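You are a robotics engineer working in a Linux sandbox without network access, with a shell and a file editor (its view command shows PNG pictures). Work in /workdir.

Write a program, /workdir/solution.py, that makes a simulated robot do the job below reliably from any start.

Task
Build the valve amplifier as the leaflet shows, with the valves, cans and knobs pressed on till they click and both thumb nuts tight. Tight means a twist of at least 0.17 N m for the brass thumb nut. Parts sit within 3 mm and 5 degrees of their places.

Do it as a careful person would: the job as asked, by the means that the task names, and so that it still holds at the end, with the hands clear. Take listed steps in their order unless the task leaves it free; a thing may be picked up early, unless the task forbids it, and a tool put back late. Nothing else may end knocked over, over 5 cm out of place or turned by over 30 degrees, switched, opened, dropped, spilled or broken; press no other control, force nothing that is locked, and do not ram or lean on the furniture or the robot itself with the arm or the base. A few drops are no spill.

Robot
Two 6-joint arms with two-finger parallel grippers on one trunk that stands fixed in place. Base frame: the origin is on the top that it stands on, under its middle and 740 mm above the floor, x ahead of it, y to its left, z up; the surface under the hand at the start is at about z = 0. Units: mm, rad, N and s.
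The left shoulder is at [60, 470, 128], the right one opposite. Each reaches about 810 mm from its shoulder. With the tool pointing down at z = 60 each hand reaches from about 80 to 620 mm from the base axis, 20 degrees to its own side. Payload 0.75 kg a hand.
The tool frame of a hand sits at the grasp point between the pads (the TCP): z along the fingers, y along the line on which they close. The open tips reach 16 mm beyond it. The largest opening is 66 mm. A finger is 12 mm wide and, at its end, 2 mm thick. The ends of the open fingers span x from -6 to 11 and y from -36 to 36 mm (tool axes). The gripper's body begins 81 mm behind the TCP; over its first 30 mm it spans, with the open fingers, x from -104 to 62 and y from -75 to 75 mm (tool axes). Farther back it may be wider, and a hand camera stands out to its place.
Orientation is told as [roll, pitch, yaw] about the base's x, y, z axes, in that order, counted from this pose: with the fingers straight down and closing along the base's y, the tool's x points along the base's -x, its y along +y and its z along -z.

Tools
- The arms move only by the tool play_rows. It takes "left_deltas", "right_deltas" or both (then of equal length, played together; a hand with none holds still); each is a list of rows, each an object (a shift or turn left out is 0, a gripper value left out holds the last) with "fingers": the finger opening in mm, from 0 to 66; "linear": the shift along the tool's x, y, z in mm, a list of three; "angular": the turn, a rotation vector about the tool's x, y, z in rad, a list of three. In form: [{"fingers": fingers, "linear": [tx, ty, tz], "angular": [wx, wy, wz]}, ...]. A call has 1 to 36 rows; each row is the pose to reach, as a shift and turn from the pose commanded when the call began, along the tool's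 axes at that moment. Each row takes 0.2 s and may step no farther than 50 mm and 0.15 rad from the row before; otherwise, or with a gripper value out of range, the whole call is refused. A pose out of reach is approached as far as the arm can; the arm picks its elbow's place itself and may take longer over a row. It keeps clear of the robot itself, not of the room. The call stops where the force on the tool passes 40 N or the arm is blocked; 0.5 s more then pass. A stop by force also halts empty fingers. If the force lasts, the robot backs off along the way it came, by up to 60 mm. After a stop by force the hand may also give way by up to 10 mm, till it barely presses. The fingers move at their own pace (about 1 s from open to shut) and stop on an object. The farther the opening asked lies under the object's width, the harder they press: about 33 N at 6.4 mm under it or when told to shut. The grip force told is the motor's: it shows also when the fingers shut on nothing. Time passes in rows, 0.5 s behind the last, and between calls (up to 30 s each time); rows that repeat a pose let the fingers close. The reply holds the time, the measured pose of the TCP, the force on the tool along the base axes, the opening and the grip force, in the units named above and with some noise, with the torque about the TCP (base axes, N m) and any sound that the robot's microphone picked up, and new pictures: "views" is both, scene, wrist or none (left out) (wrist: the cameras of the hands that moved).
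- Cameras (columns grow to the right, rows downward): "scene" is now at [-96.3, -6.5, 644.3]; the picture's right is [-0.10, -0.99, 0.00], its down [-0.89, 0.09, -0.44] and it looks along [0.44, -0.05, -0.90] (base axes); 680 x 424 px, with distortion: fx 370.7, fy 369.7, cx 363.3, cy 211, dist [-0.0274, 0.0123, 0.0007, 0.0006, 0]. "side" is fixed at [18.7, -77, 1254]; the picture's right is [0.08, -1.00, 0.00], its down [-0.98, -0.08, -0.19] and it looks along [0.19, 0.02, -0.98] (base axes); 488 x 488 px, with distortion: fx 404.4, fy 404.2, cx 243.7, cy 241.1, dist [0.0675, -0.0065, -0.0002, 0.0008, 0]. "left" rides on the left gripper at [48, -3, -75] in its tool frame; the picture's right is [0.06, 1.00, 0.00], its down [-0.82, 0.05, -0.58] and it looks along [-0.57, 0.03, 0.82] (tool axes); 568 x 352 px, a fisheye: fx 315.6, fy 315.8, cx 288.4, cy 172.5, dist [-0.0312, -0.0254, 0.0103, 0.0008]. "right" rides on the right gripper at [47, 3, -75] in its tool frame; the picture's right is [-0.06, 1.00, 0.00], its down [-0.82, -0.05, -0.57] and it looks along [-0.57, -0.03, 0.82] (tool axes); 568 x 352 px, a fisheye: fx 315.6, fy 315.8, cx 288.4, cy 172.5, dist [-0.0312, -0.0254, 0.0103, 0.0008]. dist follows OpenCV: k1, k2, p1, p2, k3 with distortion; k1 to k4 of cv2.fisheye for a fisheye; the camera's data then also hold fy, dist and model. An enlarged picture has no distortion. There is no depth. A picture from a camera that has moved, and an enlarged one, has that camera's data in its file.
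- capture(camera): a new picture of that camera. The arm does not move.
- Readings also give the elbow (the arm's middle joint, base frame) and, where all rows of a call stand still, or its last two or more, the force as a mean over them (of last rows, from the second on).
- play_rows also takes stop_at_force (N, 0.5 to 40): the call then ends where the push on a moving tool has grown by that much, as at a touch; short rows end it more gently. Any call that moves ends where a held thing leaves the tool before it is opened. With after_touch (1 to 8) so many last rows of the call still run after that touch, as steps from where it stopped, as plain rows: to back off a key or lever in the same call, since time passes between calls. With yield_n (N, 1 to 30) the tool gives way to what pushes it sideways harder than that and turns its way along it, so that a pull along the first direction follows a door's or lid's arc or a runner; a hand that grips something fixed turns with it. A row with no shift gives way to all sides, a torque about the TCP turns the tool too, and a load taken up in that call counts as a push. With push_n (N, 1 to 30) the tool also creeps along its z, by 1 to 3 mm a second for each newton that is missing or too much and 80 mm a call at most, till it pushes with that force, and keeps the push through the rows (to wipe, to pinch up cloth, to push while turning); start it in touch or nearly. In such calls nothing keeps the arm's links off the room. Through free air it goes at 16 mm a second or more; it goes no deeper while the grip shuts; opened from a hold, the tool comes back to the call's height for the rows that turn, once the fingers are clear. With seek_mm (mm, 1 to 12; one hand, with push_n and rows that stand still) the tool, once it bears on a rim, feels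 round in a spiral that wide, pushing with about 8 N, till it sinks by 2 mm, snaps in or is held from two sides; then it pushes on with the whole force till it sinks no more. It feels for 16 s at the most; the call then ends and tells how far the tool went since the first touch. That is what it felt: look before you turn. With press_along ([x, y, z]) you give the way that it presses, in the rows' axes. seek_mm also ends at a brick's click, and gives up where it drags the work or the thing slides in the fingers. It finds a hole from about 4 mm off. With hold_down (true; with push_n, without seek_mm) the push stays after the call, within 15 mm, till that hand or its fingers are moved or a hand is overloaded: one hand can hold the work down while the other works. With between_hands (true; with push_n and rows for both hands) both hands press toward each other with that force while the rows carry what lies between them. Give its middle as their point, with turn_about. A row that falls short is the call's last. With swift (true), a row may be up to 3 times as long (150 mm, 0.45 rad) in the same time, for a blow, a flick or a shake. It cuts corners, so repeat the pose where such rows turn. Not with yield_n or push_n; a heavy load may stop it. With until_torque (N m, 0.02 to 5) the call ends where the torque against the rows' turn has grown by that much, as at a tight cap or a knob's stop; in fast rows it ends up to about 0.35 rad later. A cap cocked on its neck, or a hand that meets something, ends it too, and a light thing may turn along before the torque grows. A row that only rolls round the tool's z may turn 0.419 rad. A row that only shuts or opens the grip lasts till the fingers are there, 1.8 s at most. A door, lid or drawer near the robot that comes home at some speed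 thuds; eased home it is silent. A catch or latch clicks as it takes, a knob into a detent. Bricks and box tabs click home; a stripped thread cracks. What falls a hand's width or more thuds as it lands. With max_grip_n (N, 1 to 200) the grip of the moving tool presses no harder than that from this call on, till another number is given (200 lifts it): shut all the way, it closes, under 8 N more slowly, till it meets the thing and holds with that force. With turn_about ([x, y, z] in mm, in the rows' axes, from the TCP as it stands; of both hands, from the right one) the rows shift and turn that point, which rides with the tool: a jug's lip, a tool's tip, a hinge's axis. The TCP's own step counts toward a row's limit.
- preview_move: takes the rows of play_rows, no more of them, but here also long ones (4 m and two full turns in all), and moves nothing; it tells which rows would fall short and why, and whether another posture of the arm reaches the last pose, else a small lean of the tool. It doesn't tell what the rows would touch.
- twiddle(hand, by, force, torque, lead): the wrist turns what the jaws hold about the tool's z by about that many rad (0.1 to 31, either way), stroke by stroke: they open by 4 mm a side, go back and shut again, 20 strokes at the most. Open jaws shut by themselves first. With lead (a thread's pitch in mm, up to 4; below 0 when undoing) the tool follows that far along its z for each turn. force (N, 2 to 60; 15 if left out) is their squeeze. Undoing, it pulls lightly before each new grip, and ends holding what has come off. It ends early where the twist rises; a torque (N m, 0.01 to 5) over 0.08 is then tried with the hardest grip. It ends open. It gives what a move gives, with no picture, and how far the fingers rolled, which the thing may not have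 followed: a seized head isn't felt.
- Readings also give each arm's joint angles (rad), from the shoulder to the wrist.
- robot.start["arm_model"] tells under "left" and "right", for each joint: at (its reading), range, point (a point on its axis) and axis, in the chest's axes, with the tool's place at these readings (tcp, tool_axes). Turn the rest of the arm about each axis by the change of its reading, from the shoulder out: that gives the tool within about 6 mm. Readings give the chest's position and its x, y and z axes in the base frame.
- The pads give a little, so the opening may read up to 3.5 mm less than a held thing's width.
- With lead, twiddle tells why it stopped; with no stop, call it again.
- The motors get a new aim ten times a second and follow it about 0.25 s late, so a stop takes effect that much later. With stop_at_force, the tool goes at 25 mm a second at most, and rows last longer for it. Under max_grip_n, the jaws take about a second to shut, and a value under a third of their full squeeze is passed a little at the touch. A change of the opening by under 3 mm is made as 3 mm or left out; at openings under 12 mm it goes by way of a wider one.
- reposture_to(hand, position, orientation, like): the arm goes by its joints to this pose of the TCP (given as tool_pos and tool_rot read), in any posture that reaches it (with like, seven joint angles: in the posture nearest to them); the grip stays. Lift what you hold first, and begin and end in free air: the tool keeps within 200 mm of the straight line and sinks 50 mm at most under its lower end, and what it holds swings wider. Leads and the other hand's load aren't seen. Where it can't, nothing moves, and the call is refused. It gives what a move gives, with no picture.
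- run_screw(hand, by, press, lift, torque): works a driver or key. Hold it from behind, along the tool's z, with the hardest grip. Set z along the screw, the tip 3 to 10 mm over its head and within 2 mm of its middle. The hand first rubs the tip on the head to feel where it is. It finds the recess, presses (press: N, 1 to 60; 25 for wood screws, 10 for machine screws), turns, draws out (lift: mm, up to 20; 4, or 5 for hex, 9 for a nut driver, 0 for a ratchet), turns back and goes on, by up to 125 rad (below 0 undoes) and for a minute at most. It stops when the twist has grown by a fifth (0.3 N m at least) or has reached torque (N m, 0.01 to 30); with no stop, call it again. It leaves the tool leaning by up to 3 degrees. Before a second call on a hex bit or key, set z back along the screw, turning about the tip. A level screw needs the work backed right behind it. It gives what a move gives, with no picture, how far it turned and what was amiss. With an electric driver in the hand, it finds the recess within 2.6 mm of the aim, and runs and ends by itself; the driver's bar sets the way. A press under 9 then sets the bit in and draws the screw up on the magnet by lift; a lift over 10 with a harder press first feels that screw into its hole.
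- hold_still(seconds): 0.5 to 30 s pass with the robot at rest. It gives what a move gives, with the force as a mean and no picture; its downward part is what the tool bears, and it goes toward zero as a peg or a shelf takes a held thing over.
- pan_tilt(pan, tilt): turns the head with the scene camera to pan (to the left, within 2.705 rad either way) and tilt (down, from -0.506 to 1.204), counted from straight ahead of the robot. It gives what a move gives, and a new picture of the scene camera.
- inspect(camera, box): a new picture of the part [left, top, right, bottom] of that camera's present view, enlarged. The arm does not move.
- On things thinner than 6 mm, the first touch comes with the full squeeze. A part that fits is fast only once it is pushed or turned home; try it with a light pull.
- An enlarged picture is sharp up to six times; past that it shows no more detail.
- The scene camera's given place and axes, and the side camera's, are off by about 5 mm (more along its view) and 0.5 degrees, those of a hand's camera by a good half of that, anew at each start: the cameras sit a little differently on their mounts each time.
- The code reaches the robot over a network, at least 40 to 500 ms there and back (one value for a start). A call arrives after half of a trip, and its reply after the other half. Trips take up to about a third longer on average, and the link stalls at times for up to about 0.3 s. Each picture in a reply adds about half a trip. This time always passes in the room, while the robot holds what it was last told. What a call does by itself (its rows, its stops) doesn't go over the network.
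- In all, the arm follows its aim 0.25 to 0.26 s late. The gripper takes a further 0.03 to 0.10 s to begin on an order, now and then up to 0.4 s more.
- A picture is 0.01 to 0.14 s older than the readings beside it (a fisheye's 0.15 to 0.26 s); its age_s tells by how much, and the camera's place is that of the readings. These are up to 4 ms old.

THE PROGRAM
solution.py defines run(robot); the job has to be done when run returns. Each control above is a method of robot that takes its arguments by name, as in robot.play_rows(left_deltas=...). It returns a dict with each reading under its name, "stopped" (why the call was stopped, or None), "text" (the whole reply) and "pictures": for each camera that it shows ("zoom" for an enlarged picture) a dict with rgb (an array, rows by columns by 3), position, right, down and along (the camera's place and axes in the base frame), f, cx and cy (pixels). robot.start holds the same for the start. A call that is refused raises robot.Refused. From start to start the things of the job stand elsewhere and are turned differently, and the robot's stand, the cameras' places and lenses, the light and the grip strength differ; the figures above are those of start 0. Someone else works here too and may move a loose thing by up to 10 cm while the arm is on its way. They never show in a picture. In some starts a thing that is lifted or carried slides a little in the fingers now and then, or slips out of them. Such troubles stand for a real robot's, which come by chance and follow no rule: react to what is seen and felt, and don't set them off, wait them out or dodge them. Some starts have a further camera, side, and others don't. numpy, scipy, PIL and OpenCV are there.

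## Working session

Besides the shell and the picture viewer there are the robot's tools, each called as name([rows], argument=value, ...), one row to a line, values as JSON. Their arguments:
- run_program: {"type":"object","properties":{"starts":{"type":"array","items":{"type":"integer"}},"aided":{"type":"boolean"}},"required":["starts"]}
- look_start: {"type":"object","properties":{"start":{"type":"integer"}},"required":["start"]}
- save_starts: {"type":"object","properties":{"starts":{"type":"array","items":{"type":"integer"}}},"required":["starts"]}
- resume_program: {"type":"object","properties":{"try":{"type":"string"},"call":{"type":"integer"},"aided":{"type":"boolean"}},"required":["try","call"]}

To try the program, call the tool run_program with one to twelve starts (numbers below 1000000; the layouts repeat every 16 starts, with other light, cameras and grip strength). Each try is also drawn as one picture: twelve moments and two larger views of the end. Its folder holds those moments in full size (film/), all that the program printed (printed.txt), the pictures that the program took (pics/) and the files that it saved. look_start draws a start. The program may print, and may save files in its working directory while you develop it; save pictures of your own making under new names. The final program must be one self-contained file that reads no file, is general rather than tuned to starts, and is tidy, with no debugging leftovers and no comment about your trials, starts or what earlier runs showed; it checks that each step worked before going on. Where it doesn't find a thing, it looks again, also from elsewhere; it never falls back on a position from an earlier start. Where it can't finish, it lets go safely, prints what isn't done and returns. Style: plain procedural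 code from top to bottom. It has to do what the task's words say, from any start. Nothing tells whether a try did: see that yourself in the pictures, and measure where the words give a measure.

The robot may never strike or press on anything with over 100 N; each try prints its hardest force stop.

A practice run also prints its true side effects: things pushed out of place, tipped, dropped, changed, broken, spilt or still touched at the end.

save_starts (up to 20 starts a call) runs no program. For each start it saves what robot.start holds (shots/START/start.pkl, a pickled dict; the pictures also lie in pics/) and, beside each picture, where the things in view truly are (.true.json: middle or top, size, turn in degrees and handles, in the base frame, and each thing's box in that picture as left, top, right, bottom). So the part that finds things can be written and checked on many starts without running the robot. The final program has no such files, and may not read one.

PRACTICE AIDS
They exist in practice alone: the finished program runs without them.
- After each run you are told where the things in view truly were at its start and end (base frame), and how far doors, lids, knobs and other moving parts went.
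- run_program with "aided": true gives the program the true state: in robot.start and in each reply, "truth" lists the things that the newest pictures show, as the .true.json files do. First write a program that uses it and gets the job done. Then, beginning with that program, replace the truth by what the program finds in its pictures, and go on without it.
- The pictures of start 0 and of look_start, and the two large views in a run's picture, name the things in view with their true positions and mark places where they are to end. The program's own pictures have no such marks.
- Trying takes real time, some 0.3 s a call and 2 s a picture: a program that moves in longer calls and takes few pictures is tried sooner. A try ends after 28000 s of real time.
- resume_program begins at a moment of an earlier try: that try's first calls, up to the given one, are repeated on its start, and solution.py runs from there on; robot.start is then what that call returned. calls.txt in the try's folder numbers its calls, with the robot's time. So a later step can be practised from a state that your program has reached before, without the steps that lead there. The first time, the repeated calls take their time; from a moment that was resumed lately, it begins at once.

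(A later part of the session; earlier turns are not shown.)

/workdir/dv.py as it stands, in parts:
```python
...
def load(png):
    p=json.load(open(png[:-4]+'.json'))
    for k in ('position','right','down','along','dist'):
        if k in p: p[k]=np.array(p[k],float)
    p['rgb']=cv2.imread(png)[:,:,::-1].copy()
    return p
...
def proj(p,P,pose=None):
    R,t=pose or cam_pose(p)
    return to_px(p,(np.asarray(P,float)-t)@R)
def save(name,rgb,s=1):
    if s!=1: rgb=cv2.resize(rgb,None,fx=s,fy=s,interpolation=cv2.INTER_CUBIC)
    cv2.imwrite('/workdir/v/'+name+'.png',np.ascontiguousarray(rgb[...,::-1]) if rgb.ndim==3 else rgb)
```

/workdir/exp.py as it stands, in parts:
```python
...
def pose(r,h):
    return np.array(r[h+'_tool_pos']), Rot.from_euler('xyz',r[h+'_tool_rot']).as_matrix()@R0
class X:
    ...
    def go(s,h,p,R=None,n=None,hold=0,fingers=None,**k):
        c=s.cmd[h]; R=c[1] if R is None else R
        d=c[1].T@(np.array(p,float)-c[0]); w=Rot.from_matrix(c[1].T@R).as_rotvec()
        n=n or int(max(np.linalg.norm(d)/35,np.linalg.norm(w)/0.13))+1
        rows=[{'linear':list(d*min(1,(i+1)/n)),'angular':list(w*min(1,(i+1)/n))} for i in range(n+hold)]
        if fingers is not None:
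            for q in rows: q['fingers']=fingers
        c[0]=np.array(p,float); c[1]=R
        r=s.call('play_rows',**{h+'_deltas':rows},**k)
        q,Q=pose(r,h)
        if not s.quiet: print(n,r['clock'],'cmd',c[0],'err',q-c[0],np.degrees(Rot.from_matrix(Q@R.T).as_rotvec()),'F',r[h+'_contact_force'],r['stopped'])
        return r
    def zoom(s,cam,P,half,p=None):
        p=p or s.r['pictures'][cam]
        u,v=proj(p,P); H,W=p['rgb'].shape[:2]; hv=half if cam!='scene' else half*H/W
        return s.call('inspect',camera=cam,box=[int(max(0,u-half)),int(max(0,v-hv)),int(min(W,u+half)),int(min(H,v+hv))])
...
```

run_program(starts=[16,17,18,19,20,21,22,23], aided=true)

```text
start 16: the program ran to its end; ended at 9 s after 14 calls; force stops 0; side effects: none; picture: runs/007_start16/film.png
truly, at the start (base frame, mm): amplifier chassis middle [247.0, -153.0, 57.0], turned -178.0 degrees; valve guard middle [478.0, -101.0, 19.0], turned -93.0 degrees; output transformer middle [507.0, -389.0, 25.0], turned 93.0 degrees; valve shield middle [346.0, -376.0, 33.0], turned -163.0 degrees; guard spacer middle [311.0, -477.0, 26.0], turned -139.0 degrees; output transformer middle [615.0, -507.0, 25.0], turned -157.0 degrees; valve shield middle [190.0, -410.0, 33.0], turned 74.0 degrees; guard spacer middle [361.0, -287.0, 26.0], turned -63.0 degrees; rectifier valve middle [208.0, 152.0, 16.0], turned 64.0 degrees; capacitor can middle [451.0, 79.0, 15.0], turned -7.0 degrees; capacitor can middle [468.0, 304.0, 15.0], turned 89.0 degrees; input valve middle [222.0, 7.0, 15.0], turned -71.0 degrees; input valve middle [142.0, 108.0, 15.0], turned 65.0 degrees; power valve middle [351.0, 23.0, 15.0], turned -11.0 degrees; power valve middle [252.0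, 139.0, 15.0], turned 163.0 degrees; brass thumb nut middle [230.0, -340.0, 7.0], turned -162.0 degrees
truly, at the end (base frame, mm): amplifier chassis middle [247.0, -153.0, 57.0], turned -178.0 degrees; valve guard middle [478.0, -101.0, 19.0], turned -93.0 degrees; output transformer middle [507.0, -389.0, 25.0], turned 93.0 degrees; valve shield middle [346.0, -376.0, 33.0], turned -163.0 degrees; guard spacer middle [311.0, -477.0, 26.0], turned -139.0 degrees; output transformer middle [615.0, -507.0, 25.0], turned -157.0 degrees; valve shield middle [190.0, -410.0, 33.0], turned 74.0 degrees; guard spacer middle [361.0, -287.0, 26.0], turned -63.0 degrees; rectifier valve middle [208.0, 152.0, 16.0], turned 64.0 degrees; capacitor can middle [451.0, 79.0, 15.0], turned -7.0 degrees; capacitor can middle [468.0, 304.0, 15.0], turned 89.0 degrees; input valve middle [222.0, 7.0, 15.0], turned -71.0 degrees; input valve middle [142.0, 108.0, 15.0], turned 65.0 degrees; power valve middle [351.0, 23.0, 15.0], turned -11.0 degrees; power valve middle [252.0, 139.0, 15.0], turned 163.0 degrees; brass thumb nut middle [230.0, -340.0, 7.0], turned -162.0 degrees

start 17: the program ran to its end; ended at 24 s after 30 calls; force stops 0; side effects: none; picture: runs/007_start17/film.png
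truly, at the start (base frame, mm): amplifier chassis middle [315.0, -150.0, 57.0], turned -90.0 degrees; valve guard middle [478.0, -157.0, 19.0], turned -94.0 degrees; output transformer middle [283.0, -392.0, 25.0], turned 19.0 degrees; valve shield middle [583.0, -433.0, 33.0], turned 173.0 degrees; guard spacer middle [99.0, -230.0, 26.0], turned -61.0 degrees; output transformer middle [470.0, -503.0, 25.0], turned -172.0 degrees; valve shield middle [229.0, -460.0, 33.0], turned -176.0 degrees; guard spacer middle [354.0, -446.0, 26.0], turned 21.0 degrees; rectifier valve middle [80.0, -95.0, 16.0], turned 90.0 degrees; capacitor can middle [179.0, 96.0, 15.0], turned -47.0 degrees; capacitor can middle [488.0, 82.0, 20.0], turned -4.0 degrees; input valve middle [148.0, 227.0, 14.0], turned 138.0 degrees; input valve middle [425.0, 280.0, 15.0], turned -110.0 degrees; power valve middle [169.0, -22.0, 45.0], turned 164.0 degrees; power valve middle [531.0, 159.0, 15.0], turned 89.0 degrees; brass thumb nut middle [447.0, -376.0, 7.0], turned -110.0 degrees
truly, at the end (base frame, mm): amplifier chassis middle [315.0, -150.0, 57.0], turned -90.0 degrees; valve guard middle [478.0, -157.0, 19.0], turned -94.0 degrees; output transformer middle [283.0, -392.0, 25.0], turned 19.0 degrees; valve shield middle [583.0, -433.0, 33.0], turned 173.0 degrees; guard spacer middle [99.0, -230.0, 26.0], turned -61.0 degrees; output transformer middle [470.0, -503.0, 25.0], turned -172.0 degrees; valve shield middle [229.0, -460.0, 33.0], turned -176.0 degrees; guard spacer middle [354.0, -446.0, 26.0], turned 21.0 degrees; rectifier valve middle [80.0, -95.0, 16.0], turned 90.0 degrees; capacitor can middle [179.0, 96.0, 15.0], turned -47.0 degrees; capacitor can middle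 [488.0, 82.0, 20.0], turned -4.0 degrees; input valve middle [148.0, 227.0, 14.0], turned 138.0 degrees; input valve middle [425.0, 280.0, 15.0], turned -110.0 degrees; power valve middle [169.0, -22.0, 45.0], turned 164.0 degrees; power valve middle [531.0, 159.0, 15.0], turned 89.0 degrees; brass thumb nut middle [447.0, -376.0, 7.0], turned -110.0 degrees

start 18: the program ran to its end; ended at 10 s after 14 calls; force stops 0; side effects: none; picture: runs/007_start18/film.png
truly, at the start (base frame, mm): amplifier chassis middle [329.0, -107.0, 57.0], turned -92.0 degrees; valve guard middle [478.0, -100.0, 19.0], turned -90.0 degrees; output transformer middle [484.0, -314.0, 25.0], turned 56.0 degrees; valve shield middle [316.0, -485.0, 33.0], turned 23.0 degrees; guard spacer middle [124.0, -214.0, 26.0], turned -19.0 degrees; output transformer middle [544.0, -443.0, 25.0], turned -120.0 degrees; valve shield middle [356.0, -365.0, 33.0], turned 2.0 degrees; guard spacer middle [180.0, -102.0, 26.0], turned -26.0 degrees; rectifier valve middle [328.0, 325.0, 16.0], turned 164.0 degrees; capacitor can middle [105.0, 128.0, 15.0], turned 137.0 degrees; capacitor can middle [506.0, 143.0, 15.0], turned 98.0 degrees; input valve middle [495.0, 235.0, 15.0], turned 172.0 degrees; input valve middle [475.0, 351.0, 15.0], turned 102.0 degrees; power valve middle [497.0, 172.0, 45.0], turned -10.0 degrees; power valve middle [191.0, 280.0, 15.0], turned 92.0 degrees; brass thumb nut middle [51.0, -332.0, 7.0], turned 162.0 degrees
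truly, at the end (base frame, mm): amplifier chassis middle [329.0, -107.0, 57.0], turned -92.0 degrees; valve guard middle [478.0, -100.0, 19.0], turned -90.0 degrees; output transformer middle [484.0, -314.0, 25.0], turned 56.0 degrees; valve shield middle [316.0, -485.0, 33.0], turned 23.0 degrees; guard spacer middle [124.0, -214.0, 26.0], turned -19.0 degrees; output transformer middle [544.0, -443.0, 25.0], turned -120.0 degrees; valve shield middle [356.0, -365.0, 33.0], turned 2.0 degrees; guard spacer middle [180.0, -102.0, 26.0], turned -26.0 degrees; rectifier valve middle [328.0, 325.0, 16.0], turned 164.0 degrees; capacitor can middle [105.0, 128.0, 15.0], turned 137.0 degrees; capacitor can middle [506.0, 143.0, 15.0], turned 98.0 degrees; input valve middle [495.0, 235.0, 15.0], turned 172.0 degrees; input valve middle [475.0, 351.0, 15.0], turned 102.0 degrees; power valve middle [497.0, 172.0, 45.0], turned -10.0 degrees; power valve middle [191.0, 280.0, 15.0], turned 92.0 degrees; brass thumb nut middle [51.0, -332.0, 7.0], turned 162.0 degrees

start 19: the program ran to its end; ended at 8 s after 14 calls; force stops 0; side effects: none; picture: runs/007_start19/film.png
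truly, at the start (base frame, mm): amplifier chassis middle [315.0, -100.0, 57.0], turned -90.0 degrees; valve guard middle [478.0, -100.0, 19.0], turned -90.0 degrees; output transformer middle [439.0, -367.0, 25.0], turned 9.0 degrees; valve shield middle [595.0, -382.0, 33.0], turned -97.0 degrees; guard spacer middle [252.0, -416.0, 26.0], turned -55.0 degrees; output transformer middle [109.0, -330.0, 25.0], turned 85.0 degrees; valve shield middle [335.0, -346.0, 33.0], turned 105.0 degrees; guard spacer middle [321.0, -457.0, 26.0], turned 160.0 degrees; rectifier valve middle [491.0, 108.0, 16.0], turned 50.0 degrees; capacitor can middle [162.0, 102.0, 15.0], turned -87.0 degrees; capacitor can middle [541.0, 199.0, 36.0], turned -33.0 degrees; input valve middle [96.0, -55.0, 15.0], turned -46.0 degrees; input valve middle [491.0, 171.0, 14.0], turned -45.0 degrees; power valve middle [482.0, 329.0, 15.0], turned 28.0 degrees; power valve middle [371.0, 324.0, 15.0], turned 143.0 degrees; brass thumb nut middle [507.0, -436.0, 7.0], turned -143.0 degrees
truly, at the end (base frame, mm): amplifier chassis middle [315.0, -100.0, 57.0], turned -90.0 degrees; valve guard middle [478.0, -100.0, 19.0], turned -90.0 degrees; output transformer middle [439.0, -367.0, 25.0], turned 9.0 degrees; valve shield middle [595.0, -382.0, 33.0], turned -97.0 degrees; guard spacer middle [252.0, -416.0, 26.0], turned -55.0 degrees; output transformer middle [109.0, -330.0, 25.0], turned 85.0 degrees; valve shield middle [335.0, -346.0, 33.0], turned 105.0 degrees; guard spacer middle [321.0, -457.0, 26.0], turned 160.0 degrees; rectifier valve middle [491.0, 108.0, 16.0], turned 50.0 degrees; capacitor can middle [162.0, 102.0, 15.0], turned -87.0 degrees; capacitor can middle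 [541.0, 199.0, 36.0], turned -33.0 degrees; input valve middle [96.0, -55.0, 15.0], turned -46.0 degrees; input valve middle [491.0, 171.0, 14.0], turned -45.0 degrees; power valve middle [482.0, 329.0, 15.0], turned 28.0 degrees; power valve middle [371.0, 324.0, 15.0], turned 143.0 degrees; brass thumb nut middle [507.0, -436.0, 7.0], turned -143.0 degrees

start 20: the program ran to its end; ended at 8 s after 14 calls; force stops 0; side effects: none; picture: runs/007_start20/film.png
truly, at the start (base frame, mm): amplifier chassis middle [197.0, -178.0, 57.0], turned -180.0 degrees; valve guard middle [456.0, -125.0, 19.0], turned -89.0 degrees; output transformer middle [472.0, -394.0, 25.0], turned 161.0 degrees; valve shield middle [400.0, -489.0, 33.0], turned -13.0 degrees; guard spacer middle [296.0, -444.0, 26.0], turned -164.0 degrees; output transformer middle [203.0, -474.0, 25.0], turned 4.0 degrees; valve shield middle [195.0, -383.0, 33.0], turned -14.0 degrees; guard spacer middle [449.0, -318.0, 26.0], turned -84.0 degrees; rectifier valve middle [201.0, 12.0, 16.0], turned -161.0 degrees; capacitor can middle [302.0, 312.0, 15.0], turned 139.0 degrees; capacitor can middle [571.0, 184.0, 15.0], turned -148.0 degrees; input valve middle [222.0, 182.0, 14.0], turned 96.0 degrees; input valve middle [155.0, 232.0, 15.0], turned -119.0 degrees; power valve middle [112.0, -5.0, 15.0], turned -87.0 degrees; power valve middle [358.0, 37.0, 15.0], turned -47.0 degrees; brass thumb nut middle [552.0, -432.0, 7.0], turned -139.0 degrees
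truly, at the end (base frame, mm): amplifier chassis middle [197.0, -178.0, 57.0], turned -180.0 degrees; valve guard middle [456.0, -125.0, 19.0], turned -89.0 degrees; output transformer middle [472.0, -394.0, 25.0], turned 161.0 degrees; valve shield middle [400.0, -489.0, 33.0], turned -13.0 degrees; guard spacer middle [296.0, -444.0, 26.0], turned -164.0 degrees; output transformer middle [203.0, -474.0, 25.0], turned 4.0 degrees; valve shield middle [195.0, -383.0, 33.0], turned -14.0 degrees; guard spacer middle [449.0, -318.0, 26.0], turned -84.0 degrees; rectifier valve middle [201.0, 12.0, 16.0], turned -161.0 degrees; capacitor can middle [302.0, 312.0, 15.0], turned 139.0 degrees; capacitor can middle [571.0, 184.0, 15.0], turned -148.0 degrees; input valve middle [222.0, 182.0, 14.0], turned 96.0 degrees; input valve middle [155.0, 232.0, 15.0], turned -119.0 degrees; power valve middle [112.0, -5.0, 15.0], turned -87.0 degrees; power valve middle [358.0, 37.0, 15.0], turned -47.0 degrees; brass thumb nut middle [552.0, -432.0, 7.0], turned -139.0 degrees

start 21: the program ran to its end; ended at 9 s after 14 calls; force stops 0; side effects: none; picture: runs/007_start21/film.png
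truly, at the start (base frame, mm): amplifier chassis middle [210.0, -101.0, 57.0], turned -91.0 degrees; valve guard middle [457.0, -76.0, 19.0], turned -95.0 degrees; output transformer middle [626.0, -389.0, 25.0], turned -75.0 degrees; valve shield middle [325.0, -391.0, 33.0], turned 114.0 degrees; guard spacer middle [268.0, -506.0, 26.0], turned 168.0 degrees; output transformer middle [516.0, -438.0, 25.0], turned 0.0 degrees; valve shield middle [394.0, -426.0, 33.0], turned -89.0 degrees; guard spacer middle [140.0, -325.0, 26.0], turned 101.0 degrees; rectifier valve middle [483.0, 144.0, 50.0], turned 104.0 degrees; capacitor can middle [426.0, 325.0, 15.0], turned 180.0 degrees; capacitor can middle [117.0, 171.0, 15.0], turned -88.0 degrees; input valve middle [248.0, 327.0, 15.0], turned 72.0 degrees; input valve middle [365.0, 344.0, 15.0], turned 131.0 degrees; power valve middle [554.0, 221.0, 15.0], turned 46.0 degrees; power valve middle [217.0, 129.0, 15.0], turned -47.0 degrees; brass thumb nut middle [346.0, -181.0, 7.0], turned 111.0 degrees
truly, at the end (base frame, mm): amplifier chassis middle [210.0, -101.0, 57.0], turned -91.0 degrees; valve guard middle [457.0, -76.0, 19.0], turned -95.0 degrees; output transformer middle [626.0, -389.0, 25.0], turned -75.0 degrees; valve shield middle [325.0, -391.0, 33.0], turned 114.0 degrees; guard spacer middle [268.0, -506.0, 26.0], turned 168.0 degrees; output transformer middle [516.0, -438.0, 25.0], turned 0.0 degrees; valve shield middle [394.0, -426.0, 33.0], turned -89.0 degrees; guard spacer middle [140.0, -325.0, 26.0], turned 101.0 degrees; rectifier valve middle [483.0, 144.0, 50.0], turned 104.0 degrees; capacitor can middle [426.0, 325.0, 15.0], turned 180.0 degrees; capacitor can middle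 [117.0, 171.0, 15.0], turned -88.0 degrees; input valve middle [248.0, 327.0, 15.0], turned 72.0 degrees; input valve middle [365.0, 344.0, 15.0], turned 131.0 degrees; power valve middle [554.0, 221.0, 15.0], turned 46.0 degrees; power valve middle [217.0, 129.0, 15.0], turned -47.0 degrees; brass thumb nut middle [346.0, -181.0, 7.0], turned 111.0 degrees

start 22: the program ran to its end; ended at 9 s after 14 calls; force stops 0; side effects: none; picture: runs/007_start22/film.png
truly, at the start (base frame, mm): amplifier chassis middle [315.0, -100.0, 57.0], turned -90.0 degrees; valve guard middle [475.0, -70.0, 19.0], turned -89.0 degrees; output transformer middle [469.0, -341.0, 25.0], turned 42.0 degrees; valve shield middle [326.0, -352.0, 33.0], turned 139.0 degrees; guard spacer middle [455.0, -423.0, 26.0], turned 20.0 degrees; output transformer middle [492.0, -492.0, 25.0], turned -44.0 degrees; valve shield middle [299.0, -424.0, 33.0], turned 164.0 degrees; guard spacer middle [397.0, -431.0, 26.0], turned -90.0 degrees; rectifier valve middle [376.0, 327.0, 16.0], turned 11.0 degrees; capacitor can middle [372.0, 128.0, 43.0], turned 178.0 degrees; capacitor can middle [213.0, 263.0, 15.0], turned 98.0 degrees; input valve middle [508.0, 296.0, 15.0], turned -164.0 degrees; input valve middle [113.0, 93.0, 15.0], turned -117.0 degrees; power valve middle [194.0, 146.0, 15.0], turned 102.0 degrees; power valve middle [565.0, 150.0, 15.0], turned -44.0 degrees; brass thumb nut middle [618.0, -407.0, 7.0], turned 3.0 degrees
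truly, at the end (base frame, mm): amplifier chassis middle [315.0, -100.0, 57.0], turned -90.0 degrees; valve guard middle [475.0, -70.0, 19.0], turned -89.0 degrees; output transformer middle [469.0, -341.0, 25.0], turned 42.0 degrees; valve shield middle [326.0, -352.0, 33.0], turned 139.0 degrees; guard spacer middle [455.0, -423.0, 26.0], turned 20.0 degrees; output transformer middle [492.0, -492.0, 25.0], turned -44.0 degrees; valve shield middle [299.0, -424.0, 33.0], turned 164.0 degrees; guard spacer middle [397.0, -431.0, 26.0], turned -90.0 degrees; rectifier valve middle [376.0, 327.0, 16.0], turned 11.0 degrees; capacitor can middle [372.0, 128.0, 43.0], turned 178.0 degrees; capacitor can middle [213.0, 263.0, 15.0], turned 98.0 degrees; input valve middle [508.0, 296.0, 15.0], turned -164.0 degrees; input valve middle [113.0, 93.0, 15.0], turned -117.0 degrees; power valve middle [194.0, 146.0, 15.0], turned 102.0 degrees; power valve middle [565.0, 150.0, 15.0], turned -44.0 degrees; brass thumb nut middle [618.0, -407.0, 7.0], turned 3.0 degrees

start 23: the program ran to its end; ended at 8 s after 14 calls; force stops 0; side effects: none; picture: runs/007_start23/film.png
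truly, at the start (base frame, mm): amplifier chassis middle [315.0, -100.0, 57.0], turned -90.0 degrees; valve guard middle [464.0, -96.0, 19.0], turned -91.0 degrees; output transformer middle [433.0, -419.0, 25.0], turned 59.0 degrees; valve shield middle [578.0, -461.0, 33.0], turned 70.0 degrees; guard spacer middle [508.0, -324.0, 26.0], turned -113.0 degrees; output transformer middle [598.0, -372.0, 25.0], turned -175.0 degrees; valve shield middle [319.0, -434.0, 33.0], turned -153.0 degrees; guard spacer middle [146.0, -140.0, 26.0], turned 131.0 degrees; rectifier valve middle [407.0, 312.0, 16.0], turned -26.0 degrees; capacitor can middle [231.0, 194.0, 20.0], turned 175.0 degrees; capacitor can middle [508.0, 206.0, 15.0], turned -48.0 degrees; input valve middle [623.0, 185.0, 15.0], turned 99.0 degrees; input valve middle [299.0, 345.0, 15.0], turned 79.0 degrees; power valve middle [219.0, 112.0, 19.0], turned -178.0 degrees; power valve middle [126.0, 5.0, 15.0], turned 108.0 degrees; brass thumb nut middle [360.0, -348.0, 7.0], turned -10.0 degrees
truly, at the end (base frame, mm): amplifier chassis middle [315.0, -100.0, 57.0], turned -90.0 degrees; valve guard middle [464.0, -96.0, 19.0], turned -91.0 degrees; output transformer middle [433.0, -419.0, 25.0], turned 59.0 degrees; valve shield middle [578.0, -461.0, 33.0], turned 70.0 degrees; guard spacer middle [508.0, -324.0, 26.0], turned -113.0 degrees; output transformer middle [598.0, -372.0, 25.0], turned -175.0 degrees; valve shield middle [319.0, -434.0, 33.0], turned -153.0 degrees; guard spacer middle [146.0, -140.0, 26.0], turned 131.0 degrees; rectifier valve middle [407.0, 312.0, 16.0], turned -26.0 degrees; capacitor can middle [231.0, 194.0, 20.0], turned 175.0 degrees; capacitor can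 middle [508.0, 206.0, 15.0], turned -48.0 degrees; input valve middle [623.0, 185.0, 15.0], turned 99.0 degrees; input valve middle [299.0, 345.0, 15.0], turned 79.0 degrees; power valve middle [219.0, 112.0, 19.0], turned -178.0 degrees; power valve middle [126.0, 5.0, 15.0], turned 108.0 degrees; brass thumb nut middle [360.0, -348.0, 7.0], turned -10.0 degrees
```

```bash
cd /workdir; cat > grip.py <<'E'
from dv import *
import pickle
from exp import pose
log=pickle.load(open('runs/007_start17/log.pkl','rb'))
outs=[]
for i,(n,k,c,r) in enumerate(log):
    if n=='play_rows' and k.get('views')=='scene':
        p,R=pose(r,'right'); z=log[i+1][3]['pictures']['zoom']
        s=2.6; U,V=np.meshgrid(np.arange(-215,35,1/s),np.arange(-125,125,1/s))
        ax=1 if abs(R[:,1]@z['along'])<0.5 else 0
        P=p+U[...,None]*R[:,2]+V[...,None]*R[:,ax]
        uv=proj(z,P).astype(np.float32); im=cv2.remap(z['rgb'],uv[...,0],uv[...,1],cv2.INTER_LINEAR)
        im=(255*(im/255.)**0.5).astype(np.uint8)
        for a in range(-200,40,20): cv2.line(im,(int((a+215)*s),0),(int((a+215)*s),2000),(0,200,0),1); cv2.putText(im,str(a),(int((a+215)*s),12),0,.4,(255,0,0))
        for a in range(-120,125,20): cv2.line(im,(0,int((a+125)*s)),(2000,int((a+125)*s)),(0,200,0),1); cv2.putText(im,'xy'[ax]+str(a),(0,int((a+125)*s)),0,.4,(255,0,0))
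        outs.append(im)
save('a',np.vstack([np.hstack(outs[:2]),np.hstack(outs[2:])]))
E
python3 grip.py
```

```text
(no output)
```

View /workdir/v/a.png

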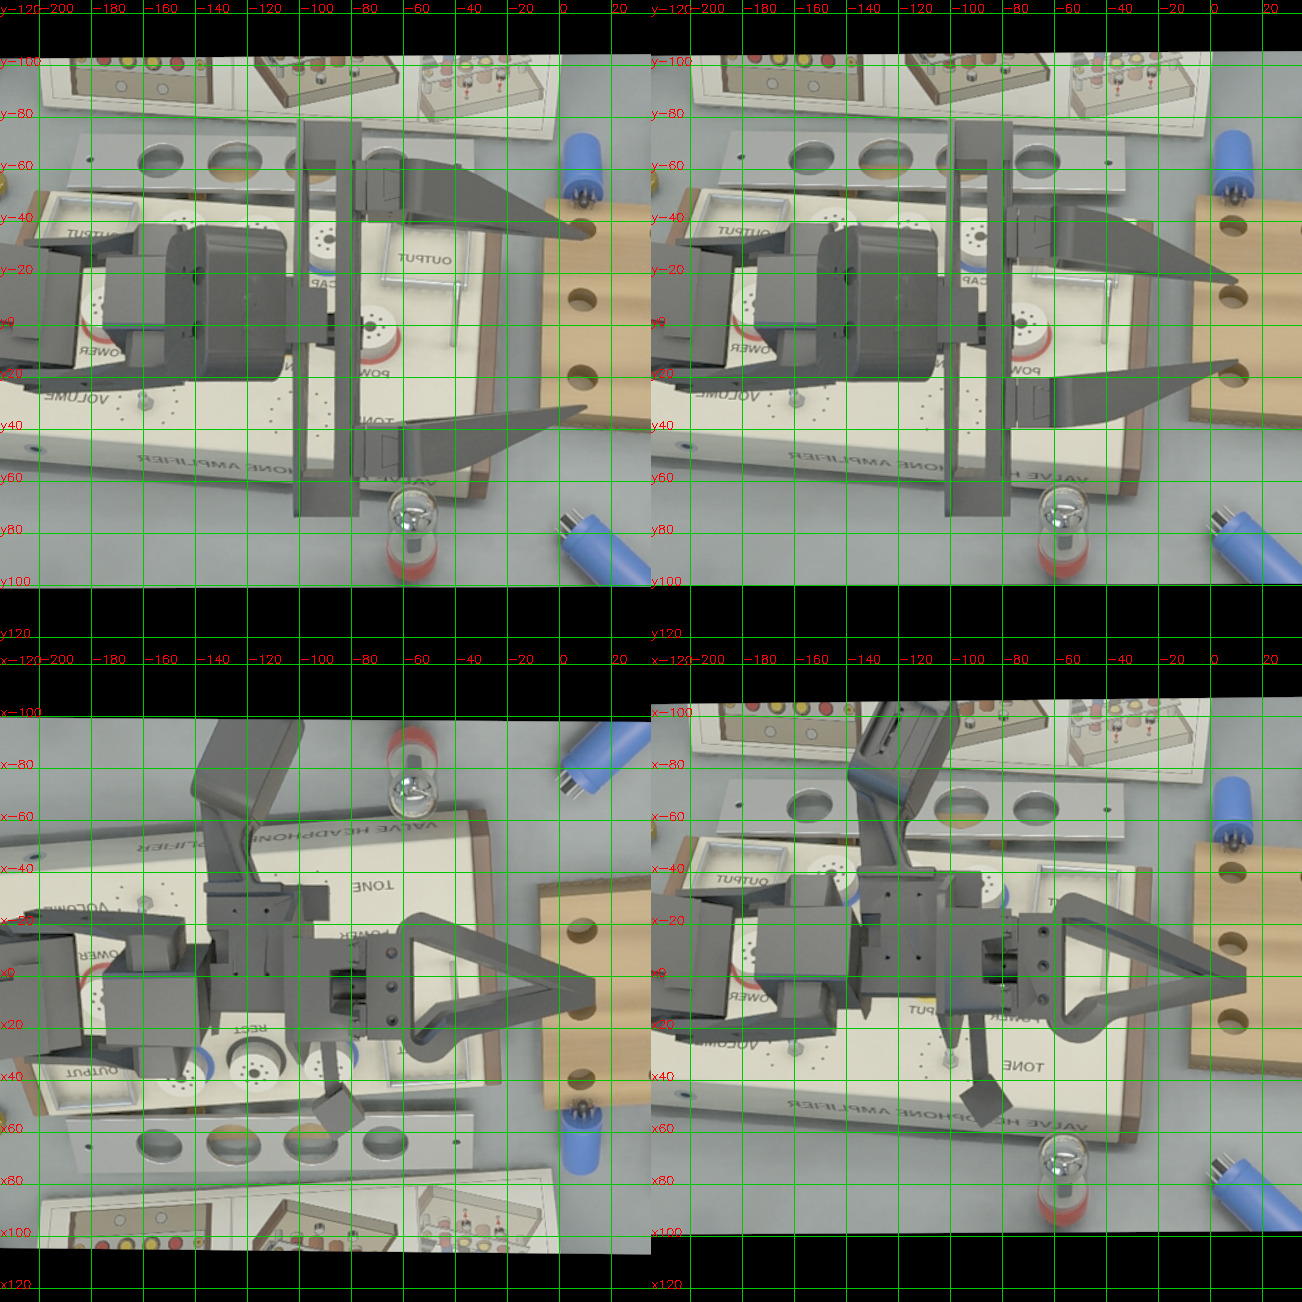

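```bash
cd /workdir
cat > mos.py <<'E'
from dv import *
import pickle,sys
def mosaic(tiles,f=1000):
    cs=np.array([[(np.array(c)-[t['cx'],t['cy']])*f/t['f'] for c in((0,0),t['rgb'].shape[1::-1])] for t in tiles]).reshape(-1,2)
    lo,hi=np.floor(cs.min(0)),np.ceil(cs.max(0)); size=tuple((hi-lo).astype(int))
    out=np.zeros(size[::-1]+(3,),np.uint8)
    for t in tiles:
        s=f/t['f']; M=np.array([[s,0,-lo[0]-s*t['cx']],[0,s,-lo[1]-s*t['cy']]])
        cv2.warpAffine(t['rgb'],M,size,out,cv2.INTER_LINEAR,cv2.BORDER_TRANSPARENT)
    return dict(tiles[0],rgb=out,f=f,cx=-lo[0],cy=-lo[1])
def get(run):
    log=pickle.load(open(run+'/log.pkl','rb'))
    tiles=[l[3]['pictures']['zoom'] for l in log if l[0]=='inspect'][:9]
    return mosaic(tiles),[l[3]['truth'] for l in log if l[0]=='pan_tilt'][0],tiles
if __name__=='__main__':
    m,t,tiles=get(sys.argv[1]); print(m['rgb'].shape,[t['f'] for t in tiles]); save('a',m['rgb'])
E
python3 mos.py runs/007_start16
```

```text
(950, 1564, 3) [1278.0, 1297.6, 1280.9, 1282.1, 1302.3, 1284.4, 1279.2, 1296.5, 1283.2]
```

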